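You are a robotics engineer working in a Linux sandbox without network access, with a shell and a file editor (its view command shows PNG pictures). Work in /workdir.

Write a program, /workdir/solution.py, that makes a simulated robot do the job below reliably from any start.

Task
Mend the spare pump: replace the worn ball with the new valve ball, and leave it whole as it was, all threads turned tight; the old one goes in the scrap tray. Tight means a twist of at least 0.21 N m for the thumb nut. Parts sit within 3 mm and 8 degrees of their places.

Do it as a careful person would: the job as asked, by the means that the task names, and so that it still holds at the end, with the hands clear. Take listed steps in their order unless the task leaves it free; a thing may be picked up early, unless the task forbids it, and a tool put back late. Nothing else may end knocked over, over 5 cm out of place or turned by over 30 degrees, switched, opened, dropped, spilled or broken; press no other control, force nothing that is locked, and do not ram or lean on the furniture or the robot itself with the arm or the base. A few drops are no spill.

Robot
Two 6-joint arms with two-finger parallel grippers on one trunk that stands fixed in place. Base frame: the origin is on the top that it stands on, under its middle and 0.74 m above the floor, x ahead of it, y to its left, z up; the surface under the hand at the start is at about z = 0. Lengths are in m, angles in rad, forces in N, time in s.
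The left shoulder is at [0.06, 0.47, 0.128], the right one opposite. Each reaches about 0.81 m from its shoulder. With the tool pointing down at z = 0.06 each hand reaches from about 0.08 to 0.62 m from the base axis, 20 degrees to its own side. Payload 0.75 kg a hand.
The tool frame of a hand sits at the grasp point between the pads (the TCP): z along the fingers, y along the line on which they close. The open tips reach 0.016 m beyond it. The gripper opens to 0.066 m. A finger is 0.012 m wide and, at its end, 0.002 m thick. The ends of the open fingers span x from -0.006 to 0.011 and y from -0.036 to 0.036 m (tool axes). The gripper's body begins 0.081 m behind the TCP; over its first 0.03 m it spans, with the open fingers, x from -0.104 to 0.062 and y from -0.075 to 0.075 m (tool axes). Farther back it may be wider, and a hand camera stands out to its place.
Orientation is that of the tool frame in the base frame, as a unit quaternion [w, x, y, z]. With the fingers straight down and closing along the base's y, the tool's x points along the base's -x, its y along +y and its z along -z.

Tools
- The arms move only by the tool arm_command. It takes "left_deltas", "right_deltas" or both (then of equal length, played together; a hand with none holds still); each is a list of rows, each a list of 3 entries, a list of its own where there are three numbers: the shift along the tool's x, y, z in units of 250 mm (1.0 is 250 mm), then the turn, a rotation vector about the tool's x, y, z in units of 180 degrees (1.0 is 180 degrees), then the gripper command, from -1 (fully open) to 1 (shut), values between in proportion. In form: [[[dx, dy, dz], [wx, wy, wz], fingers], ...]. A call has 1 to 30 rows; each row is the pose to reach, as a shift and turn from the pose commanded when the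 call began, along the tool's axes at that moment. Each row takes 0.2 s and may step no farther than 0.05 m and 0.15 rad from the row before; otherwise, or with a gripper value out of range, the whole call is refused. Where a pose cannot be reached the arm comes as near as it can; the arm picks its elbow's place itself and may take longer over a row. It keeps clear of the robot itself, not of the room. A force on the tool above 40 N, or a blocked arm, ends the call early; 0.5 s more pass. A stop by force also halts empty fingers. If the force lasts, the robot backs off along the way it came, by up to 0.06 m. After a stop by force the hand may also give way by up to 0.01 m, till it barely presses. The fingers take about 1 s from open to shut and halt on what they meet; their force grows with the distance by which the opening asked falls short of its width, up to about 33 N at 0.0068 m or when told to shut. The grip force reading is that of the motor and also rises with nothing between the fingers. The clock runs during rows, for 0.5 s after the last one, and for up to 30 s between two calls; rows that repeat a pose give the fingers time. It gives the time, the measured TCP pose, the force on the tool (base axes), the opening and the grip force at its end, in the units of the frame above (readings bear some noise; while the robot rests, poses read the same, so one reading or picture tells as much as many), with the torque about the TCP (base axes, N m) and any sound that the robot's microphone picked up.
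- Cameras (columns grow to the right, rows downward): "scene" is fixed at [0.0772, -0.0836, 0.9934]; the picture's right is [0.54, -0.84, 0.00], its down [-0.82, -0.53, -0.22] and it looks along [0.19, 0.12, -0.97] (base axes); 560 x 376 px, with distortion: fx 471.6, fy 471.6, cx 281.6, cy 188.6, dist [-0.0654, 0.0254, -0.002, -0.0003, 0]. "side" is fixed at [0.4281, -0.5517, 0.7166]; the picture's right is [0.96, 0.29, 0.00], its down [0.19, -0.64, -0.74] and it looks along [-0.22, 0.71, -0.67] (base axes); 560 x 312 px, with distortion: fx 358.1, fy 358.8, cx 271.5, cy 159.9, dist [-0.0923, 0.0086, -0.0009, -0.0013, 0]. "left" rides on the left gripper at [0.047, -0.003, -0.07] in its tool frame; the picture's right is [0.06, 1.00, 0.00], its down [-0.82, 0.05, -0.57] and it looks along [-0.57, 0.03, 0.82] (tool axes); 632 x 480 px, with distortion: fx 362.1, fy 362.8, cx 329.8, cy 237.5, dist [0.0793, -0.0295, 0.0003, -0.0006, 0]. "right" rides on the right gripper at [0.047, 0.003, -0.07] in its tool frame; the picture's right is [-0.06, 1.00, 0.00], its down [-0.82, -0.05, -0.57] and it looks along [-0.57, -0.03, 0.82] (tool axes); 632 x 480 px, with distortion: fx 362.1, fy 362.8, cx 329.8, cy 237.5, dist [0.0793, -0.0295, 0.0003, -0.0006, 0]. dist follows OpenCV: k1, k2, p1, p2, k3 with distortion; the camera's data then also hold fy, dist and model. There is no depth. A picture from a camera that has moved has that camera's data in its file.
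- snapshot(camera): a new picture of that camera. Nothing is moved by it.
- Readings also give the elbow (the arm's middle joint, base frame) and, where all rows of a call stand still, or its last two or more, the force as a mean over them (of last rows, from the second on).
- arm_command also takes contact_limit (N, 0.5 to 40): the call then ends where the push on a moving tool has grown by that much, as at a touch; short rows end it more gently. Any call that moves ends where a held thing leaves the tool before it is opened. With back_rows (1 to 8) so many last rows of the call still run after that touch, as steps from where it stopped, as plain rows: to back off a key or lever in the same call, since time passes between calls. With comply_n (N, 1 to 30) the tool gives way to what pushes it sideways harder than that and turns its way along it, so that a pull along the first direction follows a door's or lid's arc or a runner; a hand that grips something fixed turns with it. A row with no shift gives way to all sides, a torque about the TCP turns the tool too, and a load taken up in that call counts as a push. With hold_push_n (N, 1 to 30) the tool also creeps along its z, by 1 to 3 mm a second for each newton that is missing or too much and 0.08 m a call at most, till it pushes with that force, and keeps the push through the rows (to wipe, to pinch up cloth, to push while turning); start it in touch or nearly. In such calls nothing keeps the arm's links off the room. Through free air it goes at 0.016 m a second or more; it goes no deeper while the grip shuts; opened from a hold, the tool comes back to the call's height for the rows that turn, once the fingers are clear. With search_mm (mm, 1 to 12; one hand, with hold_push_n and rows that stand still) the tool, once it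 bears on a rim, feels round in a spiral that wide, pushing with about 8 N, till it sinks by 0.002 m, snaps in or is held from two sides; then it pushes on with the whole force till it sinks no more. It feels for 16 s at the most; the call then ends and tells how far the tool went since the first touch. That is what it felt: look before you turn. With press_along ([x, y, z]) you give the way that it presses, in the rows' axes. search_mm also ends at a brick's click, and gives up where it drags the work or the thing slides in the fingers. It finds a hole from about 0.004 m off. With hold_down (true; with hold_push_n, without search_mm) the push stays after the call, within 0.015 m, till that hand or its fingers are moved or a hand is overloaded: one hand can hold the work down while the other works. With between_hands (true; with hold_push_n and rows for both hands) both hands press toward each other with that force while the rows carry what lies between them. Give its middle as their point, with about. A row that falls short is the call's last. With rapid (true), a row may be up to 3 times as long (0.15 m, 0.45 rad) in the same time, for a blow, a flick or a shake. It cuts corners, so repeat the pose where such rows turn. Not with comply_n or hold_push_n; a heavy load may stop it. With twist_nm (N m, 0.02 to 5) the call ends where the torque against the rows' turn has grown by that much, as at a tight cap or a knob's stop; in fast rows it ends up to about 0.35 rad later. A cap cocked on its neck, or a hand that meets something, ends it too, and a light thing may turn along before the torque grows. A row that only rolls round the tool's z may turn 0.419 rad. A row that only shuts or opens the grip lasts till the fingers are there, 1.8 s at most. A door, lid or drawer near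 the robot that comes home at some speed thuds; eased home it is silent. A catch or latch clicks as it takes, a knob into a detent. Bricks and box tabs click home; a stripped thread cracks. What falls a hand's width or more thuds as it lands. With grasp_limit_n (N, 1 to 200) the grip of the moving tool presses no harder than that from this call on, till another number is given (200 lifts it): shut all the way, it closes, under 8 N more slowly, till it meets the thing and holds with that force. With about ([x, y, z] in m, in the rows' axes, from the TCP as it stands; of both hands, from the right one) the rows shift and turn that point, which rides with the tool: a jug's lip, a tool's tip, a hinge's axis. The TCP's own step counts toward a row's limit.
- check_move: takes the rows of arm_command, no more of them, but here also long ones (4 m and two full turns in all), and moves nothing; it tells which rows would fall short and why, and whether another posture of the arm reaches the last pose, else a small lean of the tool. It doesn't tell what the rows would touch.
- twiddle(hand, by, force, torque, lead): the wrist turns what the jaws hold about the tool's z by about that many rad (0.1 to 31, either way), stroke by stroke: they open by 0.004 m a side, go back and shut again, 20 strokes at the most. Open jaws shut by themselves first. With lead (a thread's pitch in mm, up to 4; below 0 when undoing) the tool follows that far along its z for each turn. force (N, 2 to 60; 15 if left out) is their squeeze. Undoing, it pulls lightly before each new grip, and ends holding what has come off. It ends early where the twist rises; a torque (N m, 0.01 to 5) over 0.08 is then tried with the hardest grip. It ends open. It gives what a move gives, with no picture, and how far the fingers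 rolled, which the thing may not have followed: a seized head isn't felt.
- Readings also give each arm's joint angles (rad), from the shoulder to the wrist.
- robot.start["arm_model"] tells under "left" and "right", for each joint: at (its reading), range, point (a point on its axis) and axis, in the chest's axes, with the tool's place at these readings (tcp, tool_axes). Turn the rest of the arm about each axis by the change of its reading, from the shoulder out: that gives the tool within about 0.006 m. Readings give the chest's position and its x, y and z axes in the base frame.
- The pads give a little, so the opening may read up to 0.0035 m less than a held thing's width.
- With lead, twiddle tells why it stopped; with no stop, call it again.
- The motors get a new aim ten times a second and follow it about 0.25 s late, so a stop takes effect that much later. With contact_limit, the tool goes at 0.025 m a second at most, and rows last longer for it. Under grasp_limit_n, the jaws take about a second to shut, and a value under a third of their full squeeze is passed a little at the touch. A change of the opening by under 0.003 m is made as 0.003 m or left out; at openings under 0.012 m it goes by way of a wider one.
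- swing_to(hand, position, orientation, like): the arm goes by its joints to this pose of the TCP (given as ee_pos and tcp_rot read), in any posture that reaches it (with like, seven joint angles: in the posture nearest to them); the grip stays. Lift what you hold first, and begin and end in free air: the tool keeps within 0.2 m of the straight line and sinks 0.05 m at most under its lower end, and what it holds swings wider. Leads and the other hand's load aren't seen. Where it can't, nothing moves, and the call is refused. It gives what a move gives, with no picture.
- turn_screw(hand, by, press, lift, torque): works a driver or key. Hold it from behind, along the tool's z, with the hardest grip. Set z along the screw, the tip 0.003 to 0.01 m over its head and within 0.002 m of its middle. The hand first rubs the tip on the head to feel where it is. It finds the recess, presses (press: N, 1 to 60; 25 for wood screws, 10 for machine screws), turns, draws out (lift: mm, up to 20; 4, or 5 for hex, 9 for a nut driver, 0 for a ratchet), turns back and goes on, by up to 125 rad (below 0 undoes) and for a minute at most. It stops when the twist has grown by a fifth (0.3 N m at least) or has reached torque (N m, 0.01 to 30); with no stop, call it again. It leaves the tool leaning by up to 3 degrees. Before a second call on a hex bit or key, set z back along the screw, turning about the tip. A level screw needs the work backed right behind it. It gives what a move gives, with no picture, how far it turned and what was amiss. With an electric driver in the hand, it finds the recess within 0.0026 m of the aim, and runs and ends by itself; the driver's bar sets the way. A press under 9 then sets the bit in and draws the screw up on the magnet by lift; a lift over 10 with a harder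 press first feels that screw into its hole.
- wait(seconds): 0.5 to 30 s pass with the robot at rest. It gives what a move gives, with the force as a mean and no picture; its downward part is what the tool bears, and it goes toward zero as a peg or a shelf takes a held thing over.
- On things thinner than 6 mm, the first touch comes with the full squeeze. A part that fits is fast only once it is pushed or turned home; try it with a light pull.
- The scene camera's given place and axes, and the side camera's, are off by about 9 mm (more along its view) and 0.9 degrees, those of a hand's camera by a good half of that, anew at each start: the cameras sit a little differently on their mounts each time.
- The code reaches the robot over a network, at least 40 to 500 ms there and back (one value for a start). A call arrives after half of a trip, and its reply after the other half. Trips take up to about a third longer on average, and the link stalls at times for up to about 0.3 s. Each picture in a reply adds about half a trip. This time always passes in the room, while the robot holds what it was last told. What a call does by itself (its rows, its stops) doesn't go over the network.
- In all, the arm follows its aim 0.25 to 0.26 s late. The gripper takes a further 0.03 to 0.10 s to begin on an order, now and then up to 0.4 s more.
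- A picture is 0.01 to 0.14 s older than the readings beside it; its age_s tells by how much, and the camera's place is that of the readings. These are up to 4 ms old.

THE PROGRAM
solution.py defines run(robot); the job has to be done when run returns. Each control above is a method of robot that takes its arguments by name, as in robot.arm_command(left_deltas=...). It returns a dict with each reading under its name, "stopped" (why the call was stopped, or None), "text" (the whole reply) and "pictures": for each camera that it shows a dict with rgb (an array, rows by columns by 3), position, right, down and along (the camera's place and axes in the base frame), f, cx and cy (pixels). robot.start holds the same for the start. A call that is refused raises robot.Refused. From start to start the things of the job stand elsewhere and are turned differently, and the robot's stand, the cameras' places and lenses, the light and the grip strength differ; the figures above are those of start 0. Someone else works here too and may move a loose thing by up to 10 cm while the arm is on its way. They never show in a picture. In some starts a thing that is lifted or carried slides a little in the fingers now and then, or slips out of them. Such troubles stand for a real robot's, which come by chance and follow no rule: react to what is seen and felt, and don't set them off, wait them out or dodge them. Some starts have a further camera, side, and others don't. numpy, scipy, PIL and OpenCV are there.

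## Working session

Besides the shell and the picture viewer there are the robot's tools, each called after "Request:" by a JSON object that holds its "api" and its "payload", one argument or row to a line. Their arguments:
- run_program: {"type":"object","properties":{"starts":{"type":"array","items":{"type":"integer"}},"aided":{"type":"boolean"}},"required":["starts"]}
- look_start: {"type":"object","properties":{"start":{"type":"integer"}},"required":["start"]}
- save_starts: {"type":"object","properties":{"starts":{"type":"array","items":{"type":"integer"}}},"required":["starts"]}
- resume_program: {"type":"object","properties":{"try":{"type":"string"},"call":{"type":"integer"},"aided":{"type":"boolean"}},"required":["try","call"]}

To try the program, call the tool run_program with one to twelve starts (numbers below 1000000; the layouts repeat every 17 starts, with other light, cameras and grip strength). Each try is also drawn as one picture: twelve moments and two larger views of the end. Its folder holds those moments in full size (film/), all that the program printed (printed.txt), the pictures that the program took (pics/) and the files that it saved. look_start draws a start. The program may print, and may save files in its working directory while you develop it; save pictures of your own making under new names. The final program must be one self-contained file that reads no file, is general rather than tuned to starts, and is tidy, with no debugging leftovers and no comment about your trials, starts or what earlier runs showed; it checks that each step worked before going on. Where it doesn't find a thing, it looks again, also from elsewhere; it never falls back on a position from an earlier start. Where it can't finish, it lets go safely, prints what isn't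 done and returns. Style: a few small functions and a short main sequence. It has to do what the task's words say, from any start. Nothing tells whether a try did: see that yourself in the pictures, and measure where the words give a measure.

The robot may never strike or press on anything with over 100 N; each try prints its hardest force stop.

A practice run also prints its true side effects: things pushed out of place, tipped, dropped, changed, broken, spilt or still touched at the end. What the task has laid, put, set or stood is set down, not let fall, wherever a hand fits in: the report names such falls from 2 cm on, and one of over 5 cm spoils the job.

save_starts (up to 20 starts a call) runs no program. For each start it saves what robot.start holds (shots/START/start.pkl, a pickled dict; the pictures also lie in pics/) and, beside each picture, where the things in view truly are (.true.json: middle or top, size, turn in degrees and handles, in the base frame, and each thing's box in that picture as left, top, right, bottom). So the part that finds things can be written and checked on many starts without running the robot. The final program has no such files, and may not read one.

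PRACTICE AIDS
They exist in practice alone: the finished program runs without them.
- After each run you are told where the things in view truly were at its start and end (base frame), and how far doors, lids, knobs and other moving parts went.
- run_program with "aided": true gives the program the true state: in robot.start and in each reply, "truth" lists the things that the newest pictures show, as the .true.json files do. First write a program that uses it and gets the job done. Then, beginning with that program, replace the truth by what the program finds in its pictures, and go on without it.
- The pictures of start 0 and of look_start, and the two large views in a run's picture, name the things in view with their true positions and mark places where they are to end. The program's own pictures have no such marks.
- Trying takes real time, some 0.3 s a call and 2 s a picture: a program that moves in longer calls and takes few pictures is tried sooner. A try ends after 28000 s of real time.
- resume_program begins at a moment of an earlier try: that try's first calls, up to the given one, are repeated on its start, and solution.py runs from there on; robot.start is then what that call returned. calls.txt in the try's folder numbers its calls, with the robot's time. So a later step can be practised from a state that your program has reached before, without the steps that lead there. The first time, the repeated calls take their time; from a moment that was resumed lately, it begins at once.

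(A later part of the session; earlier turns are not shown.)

View /workdir/view/a.jpg

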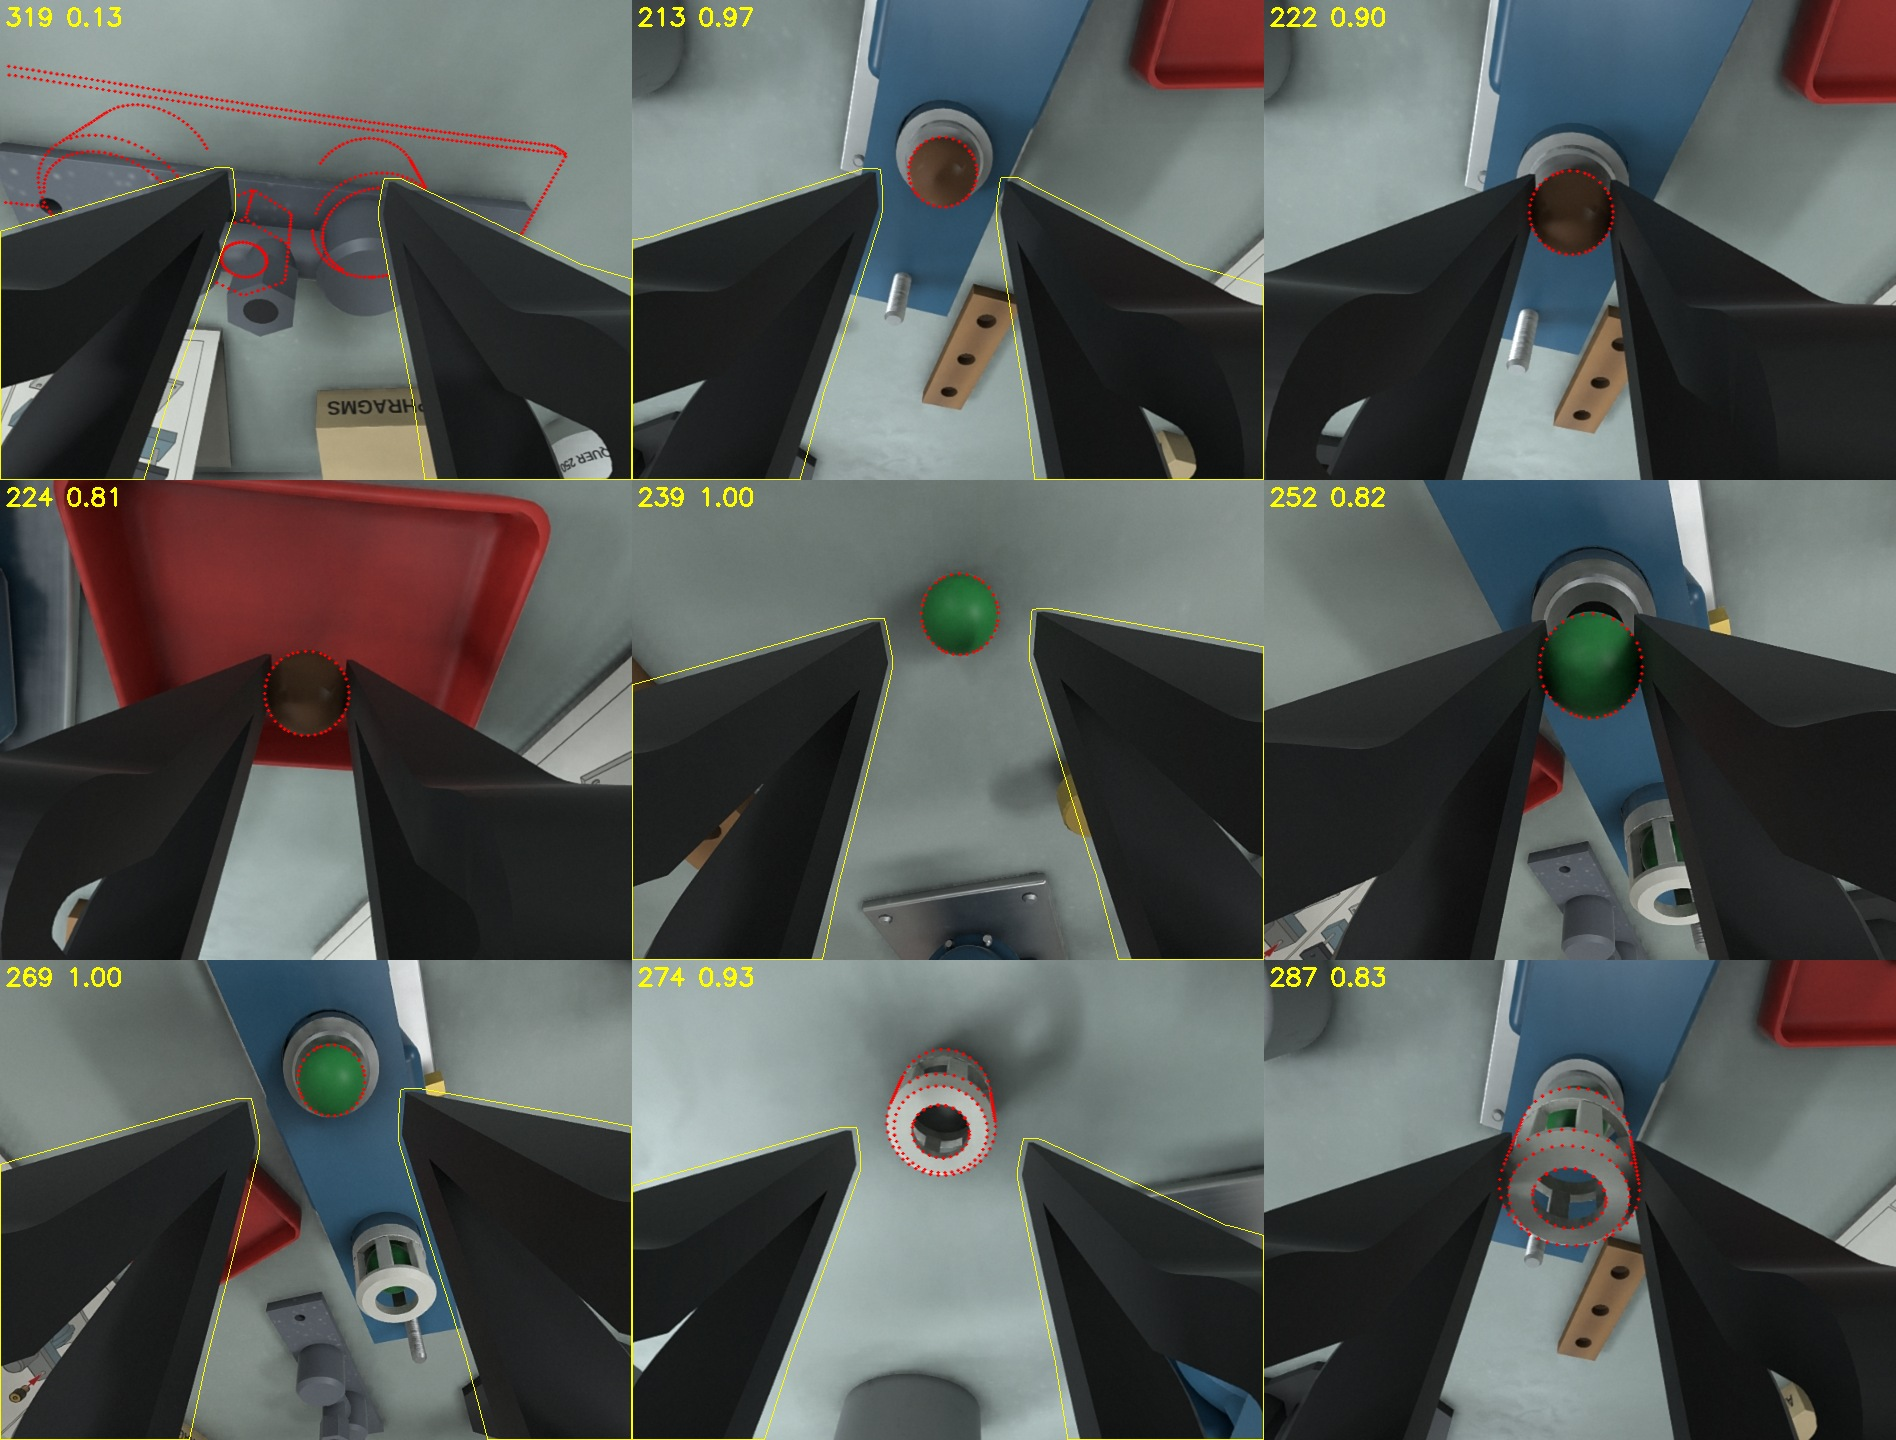

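```bash
cd /workdir; for s in 0 5 13 15; do echo -n "start $s lift fz min: "; grep " lift " runs/010_start$s/log.txt | sed 's/.* f //' | cut -d' ' -f1 | cut -d, -f3 | sort -n | head -4 | tr '\n' ' '; awk '{print $3}' runs/010_start$s/log.txt | sort | uniq -c | sort -rn | head -7 | tr '\n' ' ' | sed 's/  */ /g'; echo; done; grep -E "stuck|searched" runs/010*/log.txt; grep -E "spot|held" runs/010_start0/log.txt | tail -32 | cut -d' ' -f1,3- | sed 's/  */ /g; s/\[ /[/g' | grep -vE "spot (left|right) nut .-?[0-9]{2}"; grep tight runs/010_start0/log.txt | awk '{printf "%s ",$(NF-2)}'
```

```text
start 0 lift fz min: -19 -13 -10 -9  103 settle 102 fit 84 lower 51 lift 38 err 32 free 31 spot 
start 5 lift fz min: -16 -15 -11 -10  60 fit 46 settle 45 lower 45 lift 20 err 18 spot 18 hold 
start 13 lift fz min: -23 -19 -14 -11  58 fit 50 lift 46 settle 46 lower 20 err 18 spot 18 hold 
start 15 lift fz min: -22 -20 -16 -14  275 arm_command 109 settle 102 fit 80 lower 53 lift 38 err 32 free 
runs/010_start0/log.txt:#508 721.2 stuck right nut [  -0.2 -109.5  113.6] tilt [0. 0.] yaw -150.3 true [   0. -108.  126.] 1
runs/010_start0/log.txt:#509 726.4 searched -0.8,-0.2,-8.3 -0.1,0.0,0.4 r z132.3 lag -3,-2,-11 f -0,-2,0 tq 0.02 w 26.2
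runs/010_start13/log.txt:    raise Mishap(f"the {part.name} is stuck")
runs/010_start13/log.txt:<run_path>.Mishap: the manifold is stuck
#277 spot new ball [0.8 -45.6 107. ] tilt [0. 0.] yaw -0.0 true [1. -44. 108.] 13
#280 spot right cage [-116. -158.5 -1.5] tilt [-0.1 -0.2] yaw 44.2 true [-113. -163. 15.] 0
#282 spot right cage [-116.2 -157.5 -0.1] tilt [0. -0.3] yaw 44.2 true [-113. -163. 15.] 0
#293 held right cage [-2.2 -45.4 135. ] tilt [1.2 1.2] yaw 0.2 true [-2. -45. 150.] 2
#295 held right cage [0.8 -44.2 122.3] tilt [0.5 1. ] yaw -0.0 true [1. -44. 138.] 1
#302 held right cage [-0.2 -45. 123.3] tilt [-0.1 -0. ] yaw -0.1 true [-1. -45. 139.] 0
#323 spot right cage [-0.3 -45.2 96. ] tilt [0.1 0.2] yaw 0.0 true [-1. -46. 111.] 0
#326 spot manifold [126.8 381. -0. ] tilt [0.1 -0.2] yaw -1.0 true [120. 381. 34.] 0
#328 spot manifold [126.7 381.2 -0.1] tilt [0.2 -0.2] yaw -1.1 true [120. 381. 34.] 0
#346 held manifold [-1.9 0.1 148.2] tilt [0.8 -1.4] yaw 0.0 true [-1. 0. 182.] 1
#348 held manifold [-0.1 -1.2 118.5] tilt [0.8 -2. ] yaw 0.0 true [0. -1. 152.] 2
#350 held manifold [0.3 -0.3 129.6] tilt [-0.4 -0.1] yaw 0.1 true [0. 1. 163.] 0
#376 spot manifold [-0.4 -0. 88. ] tilt [0.4 -0. ] yaw 0.2 true [-1. 1. 122.] 0
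#378 spot left nut [8.5 329.1 1.7] tilt [0.3 0.3] yaw -136.3 true [2. 328. 12.] 0
#380 spot left nut [8.4 329.5 1.7] tilt [0.5 0.2] yaw -136.3 true [2. 328. 12.] 0
#391 held left nut [-1.7 107.4 138.6] tilt [-0. -0.6] yaw -179.6 true [-2. 108. 149.] 1
#393 held left nut [-0.6 110.7 123.2] tilt [0.1 0. ] yaw 179.9 true [-1. 112. 134.] 1
#401 held left nut [-0.1 109.9 115.1] tilt [0.1 -0.2] yaw 179.8 true [0. 111. 126.] 1
#411 spot left nut [0.1 110.3 107.1] tilt [-0. -0.] yaw 0.0 true [0. 110. 118.] 0
#413 spot left nut [-0. 110.6 107.9] tilt [-0. -0.1] yaw 0.0 true [0. 110. 118.] 0
#415 spot left nut [-0.1 110.8 108.5] tilt [-0. -0.1] yaw 0.0 true [0. 110. 118.] 0
#472 spot left nut [0.7 110. 98.7] tilt [-0. -0.2] yaw 0.0 true [0. 110. 110.] 0
#491 held right nut [-0.9 -112.7 139.7] tilt [1. -0.] yaw -149.9 true [-1. -111. 152.] 1
#493 held right nut [-0.2 -112.3 123.8] tilt [0.1 -0.6] yaw -149.7 true [-1. -111. 136.] 2
#503 held right nut [-1.2 -111.5 114.1] tilt [0.3 0.5] yaw -150.2 true [-1. -110. 126.] 1
#509 arm_command ['the right tool went since the first touch: [0.0006, -0.0006, -0.0071]', 'stopped in row 5 (right hand): it sank and bears again, or is held from two sides; the commanded pose is now the measured one']
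#513 spot right nut [0.4 -110. 104.7] tilt [0. 0.1] yaw 0.0 true [0. -110. 118.] 0
#515 spot right nut [0.4 -110.1 104.7] tilt [0.1 0.2] yaw 0.0 true [0. -110. 118.] 0
#517 spot right nut [0.4 -110.8 105.8] tilt [0.1 0.3] yaw 0.0 true [0. -110. 118.] 0
#573 spot right nut [0.4 -111.1 98.4] tilt [0.1 0.3] yaw 0.0 true [0. -110. 110.] 0
0.21 0.22 0.28 0.28 0.29 0.34 0.31 0.35 0.37 0.13 0.24 0.27 0.26 0.31 0.32 0.34 0.36 
```

```bash
cd /workdir && ls && wc -l src/* dev/* && cat mk.sh && cat src/10_geom.py src/20_shape.py src/25_parts.py
```

```text
__pycache__
an1.py
an2.py
ba.py
dev
dv.py
ed.py
fing.pkl
fing.py
fing2.py
fing3.py
lg.sh
mk.sh
mock.py
mont.py
pics
rp.py
runs
shots
solution.py
src
start0
t1.py
t2.py
t3.py
t4.py
t5.py
t6.py
t7.py
t8.py
t9.py
tab.py
tmp_res.pkl
view
   72 src/10_geom.py
   72 src/20_shape.py
   25 src/25_parts.py
  249 src/30_vision.py
  218 src/40_arm.py
   61 src/50_scene.py
   97 src/60_bench.py
  262 src/70_steps.py
   23 dev/e1.py
   25 dev/e2.py
   24 dev/e3.py
   16 dev/e4.py
   41 dev/e5.py
   57 dev/lib0.py
   15 dev/m1.py
   56 dev/rec.py
 1313 total
#!/bin/bash
# mk.sh main.py [rec path] [calls]
( cat src/[0-8]*.py $1; if [ -n "$2" ]; then echo "REPLAY=('/workdir/runs/$2/rec.pkl',$3)"; else echo "REPLAY=()"; fi; cat dev/rec.py ) > solution.py
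python3 -m py_compile solution.py; date
import copy
import itertools

import cv2
import numpy as np
from scipy.spatial.transform import Rotation

MM = 0.001
UP = np.array([0.0, 0.0, 1.0])


class Trouble(Exception):
    """The job cannot go on."""


class Mishap(Trouble):
    """A step did not work out and may be tried again."""


# ---------------------------------------------------------------- poses

def pose(place=(0, 0, 0), turn=(0, 0, 0)):
    """A 4 x 4 pose from a place and a rotation vector."""
    frame = np.eye(4)
    frame[:3, :3] = cv2.Rodrigues(np.array(turn, float))[0]
    frame[:3, 3] = place
    return frame


def inv(frame):
    return np.linalg.inv(frame)


def apply(frame, points):
    return np.asarray(points) @ frame[:3, :3].T + frame[:3, 3]


def nudged(frame, change):
    """The frame shifted by change[:3] and turned about its origin by change[3:], in its parent's axes."""
    result = pose(frame[:3, 3] + change[:3], change[3:] if len(change) > 3 else (0, 0, 0))
    result[:3, :3] = result[:3, :3] @ frame[:3, :3]
    return result


def raised(frame, height):
    return nudged(frame, UP * height)


def backed(tool, distance):
    return tool @ pose(-UP * distance)


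def gap(start, end):
    """The change with which nudged takes start to end."""
    return np.r_[end[:3, 3] - start[:3, 3], Rotation.from_matrix(end[:3, :3] @ start[:3, :3].T).as_rotvec()]


def size(vector):
    return np.linalg.norm(vector, axis=-1)


def unit(vector):
    return vector / np.maximum(size(vector), 1e-12)[..., None]


def heading(frame):
    return np.arctan2(-frame[0, 1], frame[1, 1])


def downward(place, yaw=0.0):
    """The tool pose with the fingers straight down; at yaw 0 they close along y."""
    return pose(place, (0, 0, yaw)) @ pose(turn=(0, np.pi, 0))


# ---------------------------------------------------------------- shapes

class Solid:
    """A convex body through stacked rings of corners: its faces, and points along its edges."""

    def __init__(self, rings, drawn=True):
        rings = np.array(rings) * MM
        ahead = np.roll(rings, -1, 1)
        walls = unit(np.cross(ahead[:-1] - rings[:-1], rings[1:] - rings[:-1]))
        lid = np.broadcast_to(unit(rings[-1].mean(0) - rings[0].mean(0)), rings[:1].shape)
        faces = np.concatenate([-lid, walls, lid])
        self.corners = rings.reshape(-1, 3)
        self.normals = np.vstack([-lid[0, 0], *walls, lid[0, 0]])
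        self.offsets = np.sum(self.normals * np.vstack([rings[0, 0], *rings[:-1], rings[-1, 0]]), 1)
        edges = np.concatenate([np.stack([rings, ahead, faces[:-1], faces[1:]], 2),
                                np.stack([rings[:-1], rings[1:], np.roll(walls, 1, 1), walls], 2)])
        start, end, one, other = edges.reshape(-1, 4, 3).transpose(1, 0, 2)
        counts = np.maximum(1, np.round(size(end - start) / (2 * MM))).astype(int) * drawn
        index = np.repeat(np.arange(len(counts)), counts)
        share = (np.cumsum(counts)[index] - np.arange(len(index)) - 0.5) / counts[index]
        run = (end - start)[index]
        self.edges = np.stack([start[index] + share[:, None] * run, unit(run), one[index], other[index]], 1)

    def at(self, frame):
        """A copy of the body at another pose."""
        other = copy.copy(self)
        other.corners = apply(frame, self.corners)
        other.normals = self.normals @ frame[:3, :3].T
        other.offsets = self.offsets + other.normals @ frame[:3, 3]
        other.edges = self.edges @ frame[:3, :3].T
        other.edges[:, 0] += frame[:3, 3]
        return other

    def distances(self, points):
        return (points @ self.normals.T - self.offsets).max(-1)

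    def hides(self, points, eye):
        """Which points lie behind or in the body, as seen from the eye."""
        out = points @ self.normals.T - self.offsets + 0.05 * MM
        rate = (eye - points) @ self.normals.T + 1e-12
        share = -out / rate
        return np.where(rate < 0, share, 0).max(1).clip(0) < np.where(rate > 0, share, 1).min(1)


def turned(profile, y=0.0, sides=40, x=0.0, drawn=True):
    """An upright body of revolution, or a prism, from (radius, height) pairs in mm."""
    angles = np.arange(sides) * 2 * np.pi / sides
    return Solid([[(x + r * np.cos(a), y + r * np.sin(a), z) for a in angles] for r, z in profile], drawn)


def block(half_x, half_y, low, high, drawn=True):
    """An upright box, in mm."""
    corners = ((1, 1), (-1, 1), (-1, -1), (1, -1))
    return Solid([[(a * half_x, b * half_y, z) for a, b in corners] for z in (low, high)], drawn)


def placed(shape, frame):
    return [solid.at(frame) for solid in shape]


def outline(shape, eye):
    """Points on the outlines and creases of a list of solids that the eye sees, and their directions."""
    points, along, one, other = np.concatenate([solid.edges for solid in shape]).transpose(1, 0, 2)
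    view = unit(eye - points)
    first, second = np.sum(one * view, 1), np.sum(other * view, 1)
    crease = (np.sum(one * other, 1) < 0.85) & (np.minimum(first, second) > 0.15)
    index = np.flatnonzero(((first > 0) != (second > 0)) | crease)
    for solid in shape:
        index = index[~solid.hides(points[index], eye)]
    return points[index], along[index]


# ---------------------------------------------------------------- the parts, each upright on its own origin

DECK, PLATE, COLLAR, STUD_Y, SEAT_Y = np.array([88, 10, 8, 110, 45]) * MM
THREAD, PITCH, BALL_RADIUS = np.array([8, 1.25, 11]) * MM

BODY = [block(27, 128, 72, 88), block(51.2, 110, 0, 4), block(37, 36, 8, 66, False), block(30, 88, 8, 68, False)]
BODY += [turned([(4, 88), (4, 113)], y, sides=16) for y in (110, -110)]
BODY += [turned([(17.5, 88), (17.5, 96)], y) for y in (45, -45)]
MANIFOLD = [block(27, 128, 0, 10), turned([(15, 50), (15, 68)], sides=6), turned([(6.8, 68), (6.8, 68.06)]),
            block(12, 25, 18, 42, False), block(9, 9, 40, 50, False)]
MANIFOLD += [turned([(23.6, 10), (23.6, 43.3), (20, 47.3)], y) for y in (45, -45)]
NUT = [turned([(8.5, 0), (8.5, 13)]), turned([(13.85, 13), (13.85, 22.4), (13.15, 24)], sides=72),
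       turned([(4.3, -0.06), (4.3, 24.06)], sides=30)]
CAGE = [turned([(17, 0.1), (17, 27.7), (14.4, 30.2)]), turned([(8.85, 30.2), (8.85, 30.26)], sides=24)]
BALL = [turned([(11 * np.sin(a), -11 * np.cos(a)) for a in np.linspace(0.1, np.pi - 0.1, 16)], sides=30)]
TRAY = [block(45, 60, 0, 4)]
TRAY += [block(2, 60, 0, 30).at(pose((x, 0, 0))) for x in (-0.043, 0.043)]
TRAY += [block(45, 2, 0, 30).at(pose((0, y, 0))) for y in (-0.058, 0.058)]
REST = [block(20, 75, 0, 12)]
LEAFLET = [Solid([[(96, 210, 0), (-96, 210, 0), (-96, -210, 0), (96, -210, 0)],
                  [(46, 210, 265), (42, 210, 265), (42, -210, 265), (46, -210, 265)]], False)]
ROBOT = [turned([(55, 0), (55, 12), (40, 45)], sides=12), turned([(26, 0), (26, 800)], sides=12)]
ROBOT += [turned([(105, 0), (105, 30), (70, 180)], y, 12, 60) for y in (470, -470)]
```

```bash
cd /workdir && cat src/30_vision.py src/50_scene.py
```

```text
# ---------------------------------------------------------------- pictures

class Picture:
    """A picture with its lens; frame is the camera's pose and blind marks the pixels to ignore.

    hue holds the log ratios of red to green and of green to blue, less those of the table (the cast).
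    """

    def __init__(self, data, cast=None):
        self.rgb = np.asarray(data["rgb"], np.float32)[..., :3]
        self.lens = np.array([[data["f"], 0, data["cx"]], [0, data.get("fy", data["f"]), data["cy"]], [0, 0, 1]])
        self.dist = np.array(data.get("dist", np.zeros(5)), float)
        self.frame = pose(data["position"], Rotation.from_matrix(
            np.array([data["right"], data["down"], data["along"]]).T).as_rotvec())
        self.blind = np.zeros(self.rgb.shape[:2], np.uint8)
        self.tone = np.log(cv2.GaussianBlur(self.rgb, (0, 0), 0.7) + 0.6 * np.median(self.rgb))
        hue = -np.diff(np.log(cv2.GaussianBlur(self.rgb, (0, 0), 0.8) + 4))
        self.cast = np.median(hue[self.rgb[..., 1] >= np.median(self.rgb[..., 1])], 0) if cast is None else cast
        glare = self.rgb[..., :1] > 243
        self.hue = (hue - self.cast) * np.where(glare, np.float32(1.8), np.float32(1))

    def pixels(self, points):
        """Where points given in the camera's frame show."""
        x, y = np.moveaxis((points[..., :2] / np.maximum(points[..., 2:], 1e-3)).clip(-1.3, 1.3), -1, 0)
        k1, k2, p1, p2, k3 = self.dist
        r = x * x + y * y
        bulge = 1 + r * (k1 + r * (k2 + r * k3))
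        bent = np.stack([x * bulge + 2 * p1 * x * y + p2 * (r + 2 * x * x),
                         y * bulge + 2 * p2 * x * y + p1 * (r + 2 * y * y)], -1)
        return bent * np.diag(self.lens)[:2] + self.lens[:2, 2]

    def shows_at(self, points):
        """Where points given in the base frame show."""
        return self.pixels(apply(inv(self.frame), points))

    def rays(self, pixels):
        flat = cv2.undistortPoints(np.reshape(pixels, (-1, 1, 2)).astype(float), self.lens, self.dist)[:, 0]
        return unit(np.c_[flat, np.ones(len(flat))]) @ self.frame[:3, :3].T

    def on_level(self, pixels, height):
        """The points at a given height that pixels show."""
        rays = self.rays(pixels)
        return self.frame[:3, 3] + rays * (height - self.frame[2, 3]) / np.minimum(rays[:, 2:], -0.01)

    def clear(self, pixels):
        """Which pixels lie in the picture and are not to be ignored."""
        inner = pixels.clip(3, np.array(self.blind.shape[::-1]) - 4)
        column, row = np.moveaxis(np.round(inner).astype(int), -1, 0)
        return np.all(inner == pixels, -1) & (self.blind[row, column] == 0)

    def mask(self, shape, margin=0):
        """The pixels that a shape given in the base frame covers."""
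        mask = np.zeros_like(self.blind)
        for solid in shape:
            cover(mask, self, apply(inv(self.frame), solid.corners))
        return cv2.dilate(mask, np.ones((2 * margin + 1,) * 2))

    def without(self, shape, margin=4):
        """The same picture with a shape's pixels ignored as well."""
        other = copy.copy(self)
        other.blind = self.blind | self.mask(shape, margin)
        return other

    def edges_across(self, pixels, normals, reach):
        """Offsets along the normals at which edges lie, and their strengths from 0 to 1."""
        steps = np.arange(-reach - 2, reach + 2.1)
        line = pixels[:, None] + steps[:, None] * normals[:, None]
        aside = (normals[:, ::-1] * (1, -1))[:, None]
        tone = np.mean([sample(self.tone, line + k * aside) for k in (-1.5, 0, 1.5)], 0)
        slope = contrast(tone[:, 2:] - tone[:, :-2])
        before, here, after = slope[:, :-2], slope[:, 1:-1], slope[:, 2:]
        offsets = steps[2:-2] + ((after - before) / np.maximum(4 * here - 2 * before - 2 * after, 1e-9)).clip(-1, 1)
        return offsets, np.where((here >= before) & (here > after), edginess(here), 0)


def sample(image, pixels):
    return cv2.remap(image, pixels.astype(np.float32), None, cv2.INTER_LINEAR, borderMode=cv2.BORDER_REPLICATE)


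def contrast(change):
    """The size of a change of tone; hue counts for more than brightness."""
    grey = change.mean(-1)
    return np.sqrt(grey ** 2 + 2 * np.sum((change - grey[..., None]) ** 2, -1))


def edginess(slope):
    excess = np.maximum(slope - 0.012, 0)
    return excess / (excess + 0.04)


def traced(picture, points, along, seen):
    """For edge points of a thing at the pose seen (camera frame): those in view, their pixels and normals."""
    pixels = picture.pixels(apply(seen, points))
    run = picture.pixels(apply(seen, points + along * 1e-4)) - pixels
    keep = picture.clear(pixels)
    return points[keep], pixels[keep], unit(run[keep])[:, ::-1] * (1, -1)


def fit_edges(picture, edges, seen, leeway, reaches=(10, 6, 3, 2), prior=None):
    """Move a thing's pose in the camera frame till its edges lie on the picture's.

    edges(eye) gives its edge points; leeway is how far it may be from the prior along and about its own axes.
    Returns the pose, the share of the edge points that found an edge, and the fit's information matrix.
    """
    prior = seen if prior is None else prior
    stiffness = np.diag(np.array(leeway, float) ** -2)
    share, information = 0.0, np.zeros((6, 6))
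    for reach in reaches:
        points, pixels, normals = traced(picture, *edges(inv(seen)[:3, 3]), seen)
        if len(points) < 12:
            return seen, 0.0, information
        offsets, strengths = picture.edges_across(pixels, normals, reach)

        def shifts(frame):
            return np.sum((picture.pixels(apply(frame, points)) - pixels) * normals, 1)

        slopes = np.array([shifts(seen @ pose(d[:3], d[3:])) for d in np.eye(6) * 1e-5]).T / 1e-5
        for spread in np.array([0.6, 0.45, 0.35, 0.3]) * reach:
            misses = offsets - shifts(seen)[:, None]
            votes = strengths / (1 + (misses / spread) ** 2 / 2) ** 2
            best = np.arange(len(votes)), (votes * strengths).argmax(1)
            weighted = slopes.T * votes[best] / (2 * spread) ** 2
            information = weighted @ slopes
            change = np.linalg.solve(information + stiffness,
                                     weighted @ misses[best] + stiffness @ gap(np.eye(4), inv(seen) @ prior))
            seen = seen @ pose(change[:3], change[3:])
        share = np.mean((strengths[best] > 0.15) & (np.abs(misses[best]) < 1.2))
    return seen, share, information


def shifted_guesses(picture, edges, seen, reach, count):
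    """The poses, shifted across the view by up to reach pixels, at which a thing's edges meet most edges."""
    points, pixels, normals = traced(picture, *edges(inv(seen)[:3, 3]), seen)
    if len(points) < 12:
        return []
    half = cv2.pyrDown(picture.tone)
    down, right = np.gradient(half, axis=(0, 1))
    span = reach // 2
    maps = []
    for angle in np.arange(12) * np.pi / 12:
        across = contrast(right * np.cos(angle) + down * np.sin(angle))
        along = contrast(down * np.cos(angle) - right * np.sin(angle))
        found = edginess(2 * (across - 2 * along)) * (picture.blind[::2, ::2] == 0)
        maps.append(np.pad(cv2.GaussianBlur(cv2.dilate(found, np.ones((3, 3))), (0, 0), 1), span))
    score = np.zeros((2 * span + 1,) * 2)
    bins = np.round(np.arctan2(normals[:, 1], normals[:, 0]) * 12 / np.pi).astype(int) % 12
    for (u, v), k in zip(np.round(pixels / 2).astype(int), bins):
        score += maps[k][v:v + 2 * span + 1, u:u + 2 * span + 1]
    peaks = np.argwhere(score == cv2.dilate(score, np.ones((7, 7))))
    peaks = peaks[np.argsort(-score[tuple(peaks.T)])[:count]]
    scale = 2 * np.median(apply(seen, points)[:, 2]) / picture.lens[0, 0]
    return [pose(((u - span) * scale, (v - span) * scale, 0)) @ seen for v, u in peaks]


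def finger_edges(opening):
    """Points on the three straight lines of each finger's outline, in the tool frame."""
    lines = [((8.2, 3.2, 14.1), (16.0, 18.4, -23.4), 25), ((5.8, 0, 16.5), (-0.9, 0, 16.6), 12),
             ((-2.9, 0.2, 14.6), (-15.4, 3.5, -21.4), 30)]
    points = np.vstack([np.linspace(a, b, count) for a, b, count in lines]) * MM + (0, opening / 2, 0)
    along = np.vstack([[unit(np.subtract(b, a))] * count for a, b, count in lines])
    return np.vstack([points, points * (1, -1, 1)]), np.vstack([along, along * (1, -1, 1)])


def finger_mask(picture, mount, opening):
    """The pixels that the fingers cover, with a margin."""
    tip = [(7.7, 0, 16.6), (7.7, 2.2, 16.6), (-2.2, 0, 16.6), (-2.2, 2.2, 16.6)]
    middle = [(17, 4, -28), (17, 20.5, -28), (-18, 4, -28), (-18, 20.5, -28)]
    root = [(21, 5, -42), (21, 34, -42), (-30, 5, -68), (10, 40, -68), (10, 5, -68)]
    mask = np.zeros_like(picture.blind)
    for corners in (tip + middle, middle + root):
        for side in (1, -1):
            points = (np.array(corners) * MM + (0, opening / 2, 0)) * (1, side, 1)
            cover(mask, picture, apply(inv(mount), points))
    return cv2.dilate(mask, np.ones((9, 9)))


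def cover(mask, picture, corners):
    """Mark the pixels of the convex body with these corners (camera frame)."""
    if len(corners) < 12:
        corners = np.linspace(corners[:, None], corners[None], 30).reshape(-1, 3)
    corners = corners[corners[:, 2] > 0.75 * np.abs(corners[:, :2]).max(1)]
    if len(corners):
        cv2.fillConvexPoly(mask, cv2.convexHull(np.round(picture.pixels(corners)).astype(np.int32)), 255)


def camera_mount(picture, nominal, opening):
    """The camera's pose on the hand, from the outline of the dark open fingers, and how well it fits."""
    grey = picture.rgb.mean(2)
    dark = np.percentile(grey, 20)
    tone = picture.tone
    picture.tone = np.dstack([cv2.GaussianBlur(grey, (0, 0), 0.7).clip(1.7 * dark) / np.median(grey)] * 3)

    def edges(_):
        return finger_edges(opening)

    fits = [fit_edges(picture, edges, guess, [0.01] * 3 + [0.006] * 3, (20, 12, 6, 3, 2), inv(nominal))
            for depth in (-0.008, 0, 0.008)
            for guess in shifted_guesses(picture, edges, pose((0, 0, depth)) @ inv(nominal), 50, 2)]
    picture.tone = tone
    seen, share, _ = max(fits, key=lambda fit: fit[1])
    return inv(seen), share


def locate(picture, shape, seen, leeway, enough=0.7, reaches=(14, 10, 6, 4, 3, 2)):
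    """A shape's pose in the camera frame, sought in ever wider circles round the expected one; or None."""
    def edges(eye):
        return outline(shape, eye)

    def rounds():
        yield [seen]
        yield shifted_guesses(picture, edges, seen, 70, 3)
        pivot = pose(apply(inv(seen), (0, 0, 0.1)))
        for turn in np.vstack([np.diag(leeway[3:]), -np.diag(leeway[3:])])[[2, 5, 0, 3, 1, 4]]:
            if size(turn) > 0.03:
                yield shifted_guesses(picture, edges, seen @ pivot @ pose(turn=1.4 * turn) @ inv(pivot), 70, 2)

    for guesses in rounds():
        fits = [fit_edges(picture, edges, guess, leeway, reaches, seen) for guess in guesses]
        found, share, information = max(fits, key=lambda fit: fit[1], default=(None, 0, None))
        DEBUG(picture, shape, found, share, information)  #D
        if share >= enough:
            return found
    return None


HUES = {"table": (0, 0), "carton": (0.16, 0.22), "wood": (0.31, 0.3), "brass": (0.17, 0.5),
        "green": (-0.7, 0.52), "red": (1.0, 0.02), "blue": (-0.6, -0.3)}


def coloured(picture, name):
    """The pixels whose hue is nearer to the named one than to any other."""
    nearest = np.argmin([size(picture.hue - np.float32(hue)) for hue in HUES.values()], 0)
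    return (nearest == list(HUES).index(name)) & (picture.blind == 0)


def patches(picture, hue, height, least, most):
    """Patches of a hue that lie at a height and whose area is in a range (cm2), as (pose, area), largest first."""
    found = []
    for contour in cv2.findContours(coloured(picture, hue).astype(np.uint8), cv2.RETR_EXTERNAL, 1)[0]:
        rim = np.concatenate([contour + corner for corner in itertools.product((-0.5, 0.5), repeat=2)])
        points = picture.on_level(rim, height)[:, :2].astype(np.float32)
        area = cv2.contourArea(cv2.convexHull(points)) * 1e4
        middle, (width, length), angle = cv2.minAreaRect(points)
        if least < area < most:
            yaw = (angle + 90 * (width > length) + 90) % 180 - 90
            found.append((pose((*middle, 0), UP * np.radians(yaw)), area))
    return sorted(found, key=lambda patch: -patch[1])


# ---------------------------------------------------------------- the table

CELL = 0.005
GRID = np.dstack(np.meshgrid(np.arange(-0.06, 0.66, CELL), np.arange(-0.6, 0.6, CELL), 0, indexing="ij"))


def bare_table(picture):
    """For each grid cell, how far the bare table reaches round it."""
    pixels = picture.shows_at(GRID)
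    tone = sample(cv2.GaussianBlur(picture.tone, (0, 0), 1), pixels)
    slope = np.hypot(*map(contrast, np.gradient(tone, axis=(0, 1))))
    even = (slope < max(0.018, 3 * np.median(slope))) & picture.clear(pixels)
    _, labels, stats, _ = cv2.connectedComponentsWithStats(cv2.medianBlur(even.astype(np.uint8), 3), connectivity=4)
    table = labels == 1 + stats[1:, cv2.CC_STAT_AREA].argmax()
    return cv2.distanceTransform(np.pad(table, 1).astype(np.uint8), cv2.DIST_L2, 5)[1:-1, 1:-1] * CELL


def find_leaflet(picture):
    """The pose at which the leaflet's border is brighter inside than outside."""
    rise = unit(np.array([0.138, 0, 0.265]))
    border = [((-0.096, y, 0), rise) for y in np.linspace(-0.19, 0.19, 14)]
    border += [((-0.096, 0.21 * side, 0) + rise * up, (0, -side, 0))
               for side in (1, -1) for up in np.linspace(0.02, 0.2, 6)]
    points, inward = np.moveaxis(np.array(border), 1, 0)
    places = GRID[70::2, 60:-60:2].reshape(-1, 1, 3)
    grey = picture.tone.mean(2)
    best = []
    for yaw in np.radians(np.arange(-45, 46, 2)):
        inner, outer = (sample(grey, picture.shows_at(places + apply(pose(turn=UP * yaw), points + inward * step)))
                        for step in (0.007, -0.011))
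        score = (inner - outer).clip(-0.05, 0.08).mean(1)
        best.append((score.max(), pose(places[score.argmax(), 0], UP * yaw)))
    return max(best, key=lambda entry: entry[0])[1]


def find_slab(picture, marked, half_x, half_y, height):
    """The pose of a level rectangle that the marked pixels fill at a height, or None."""
    pixels = picture.shows_at(GRID + UP * height)
    evidence = np.float32((2 * sample(np.float32(marked), pixels) - 1) * picture.clear(pixels))
    offsets = GRID[:61, :61] - GRID[30, 30]
    best = [(0.3, None)]
    for yaw in np.radians(np.arange(-90, 90, 2)):
        out = (np.abs(apply(pose(turn=-UP * yaw), offsets)[..., :2]) - (half_x, half_y)).max(2)
        inside, wider = ((0.5 - (out - margin) / CELL).clip(0, 1) for margin in (0, 0.015))
        score = (cv2.filter2D(evidence, -1, inside, borderType=cv2.BORDER_CONSTANT)
                 - cv2.filter2D(evidence.clip(0), -1, wider - inside, borderType=cv2.BORDER_CONSTANT)) / inside.sum()
        best.append((score.max(), pose(GRID.reshape(-1, 3)[score.argmax()], UP * yaw)))
    return max(best, key=lambda entry: entry[0])[1]


def find_plate(picture, shape, height):
    """The pose of a shape that has the manifold's slate grey plate at a height, or None."""
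    grey = picture.rgb.mean(2)
    slate = (picture.hue[..., 1] < -0.04) & (picture.hue[..., 0] > -0.15) & (grey > 0.45 * np.median(grey))
    frame = find_slab(picture, slate | coloured(picture, "brass"), 0.027, 0.128, height)
    if frame is None:
        return None
    seen = locate(picture, shape, inv(picture.frame) @ frame, (0.01, 0.01, 0.01, 0.005, 0.005, 0.1), 0.6, (4, 3, 2, 2))
    return None if seen is None else picture.frame @ seen
```

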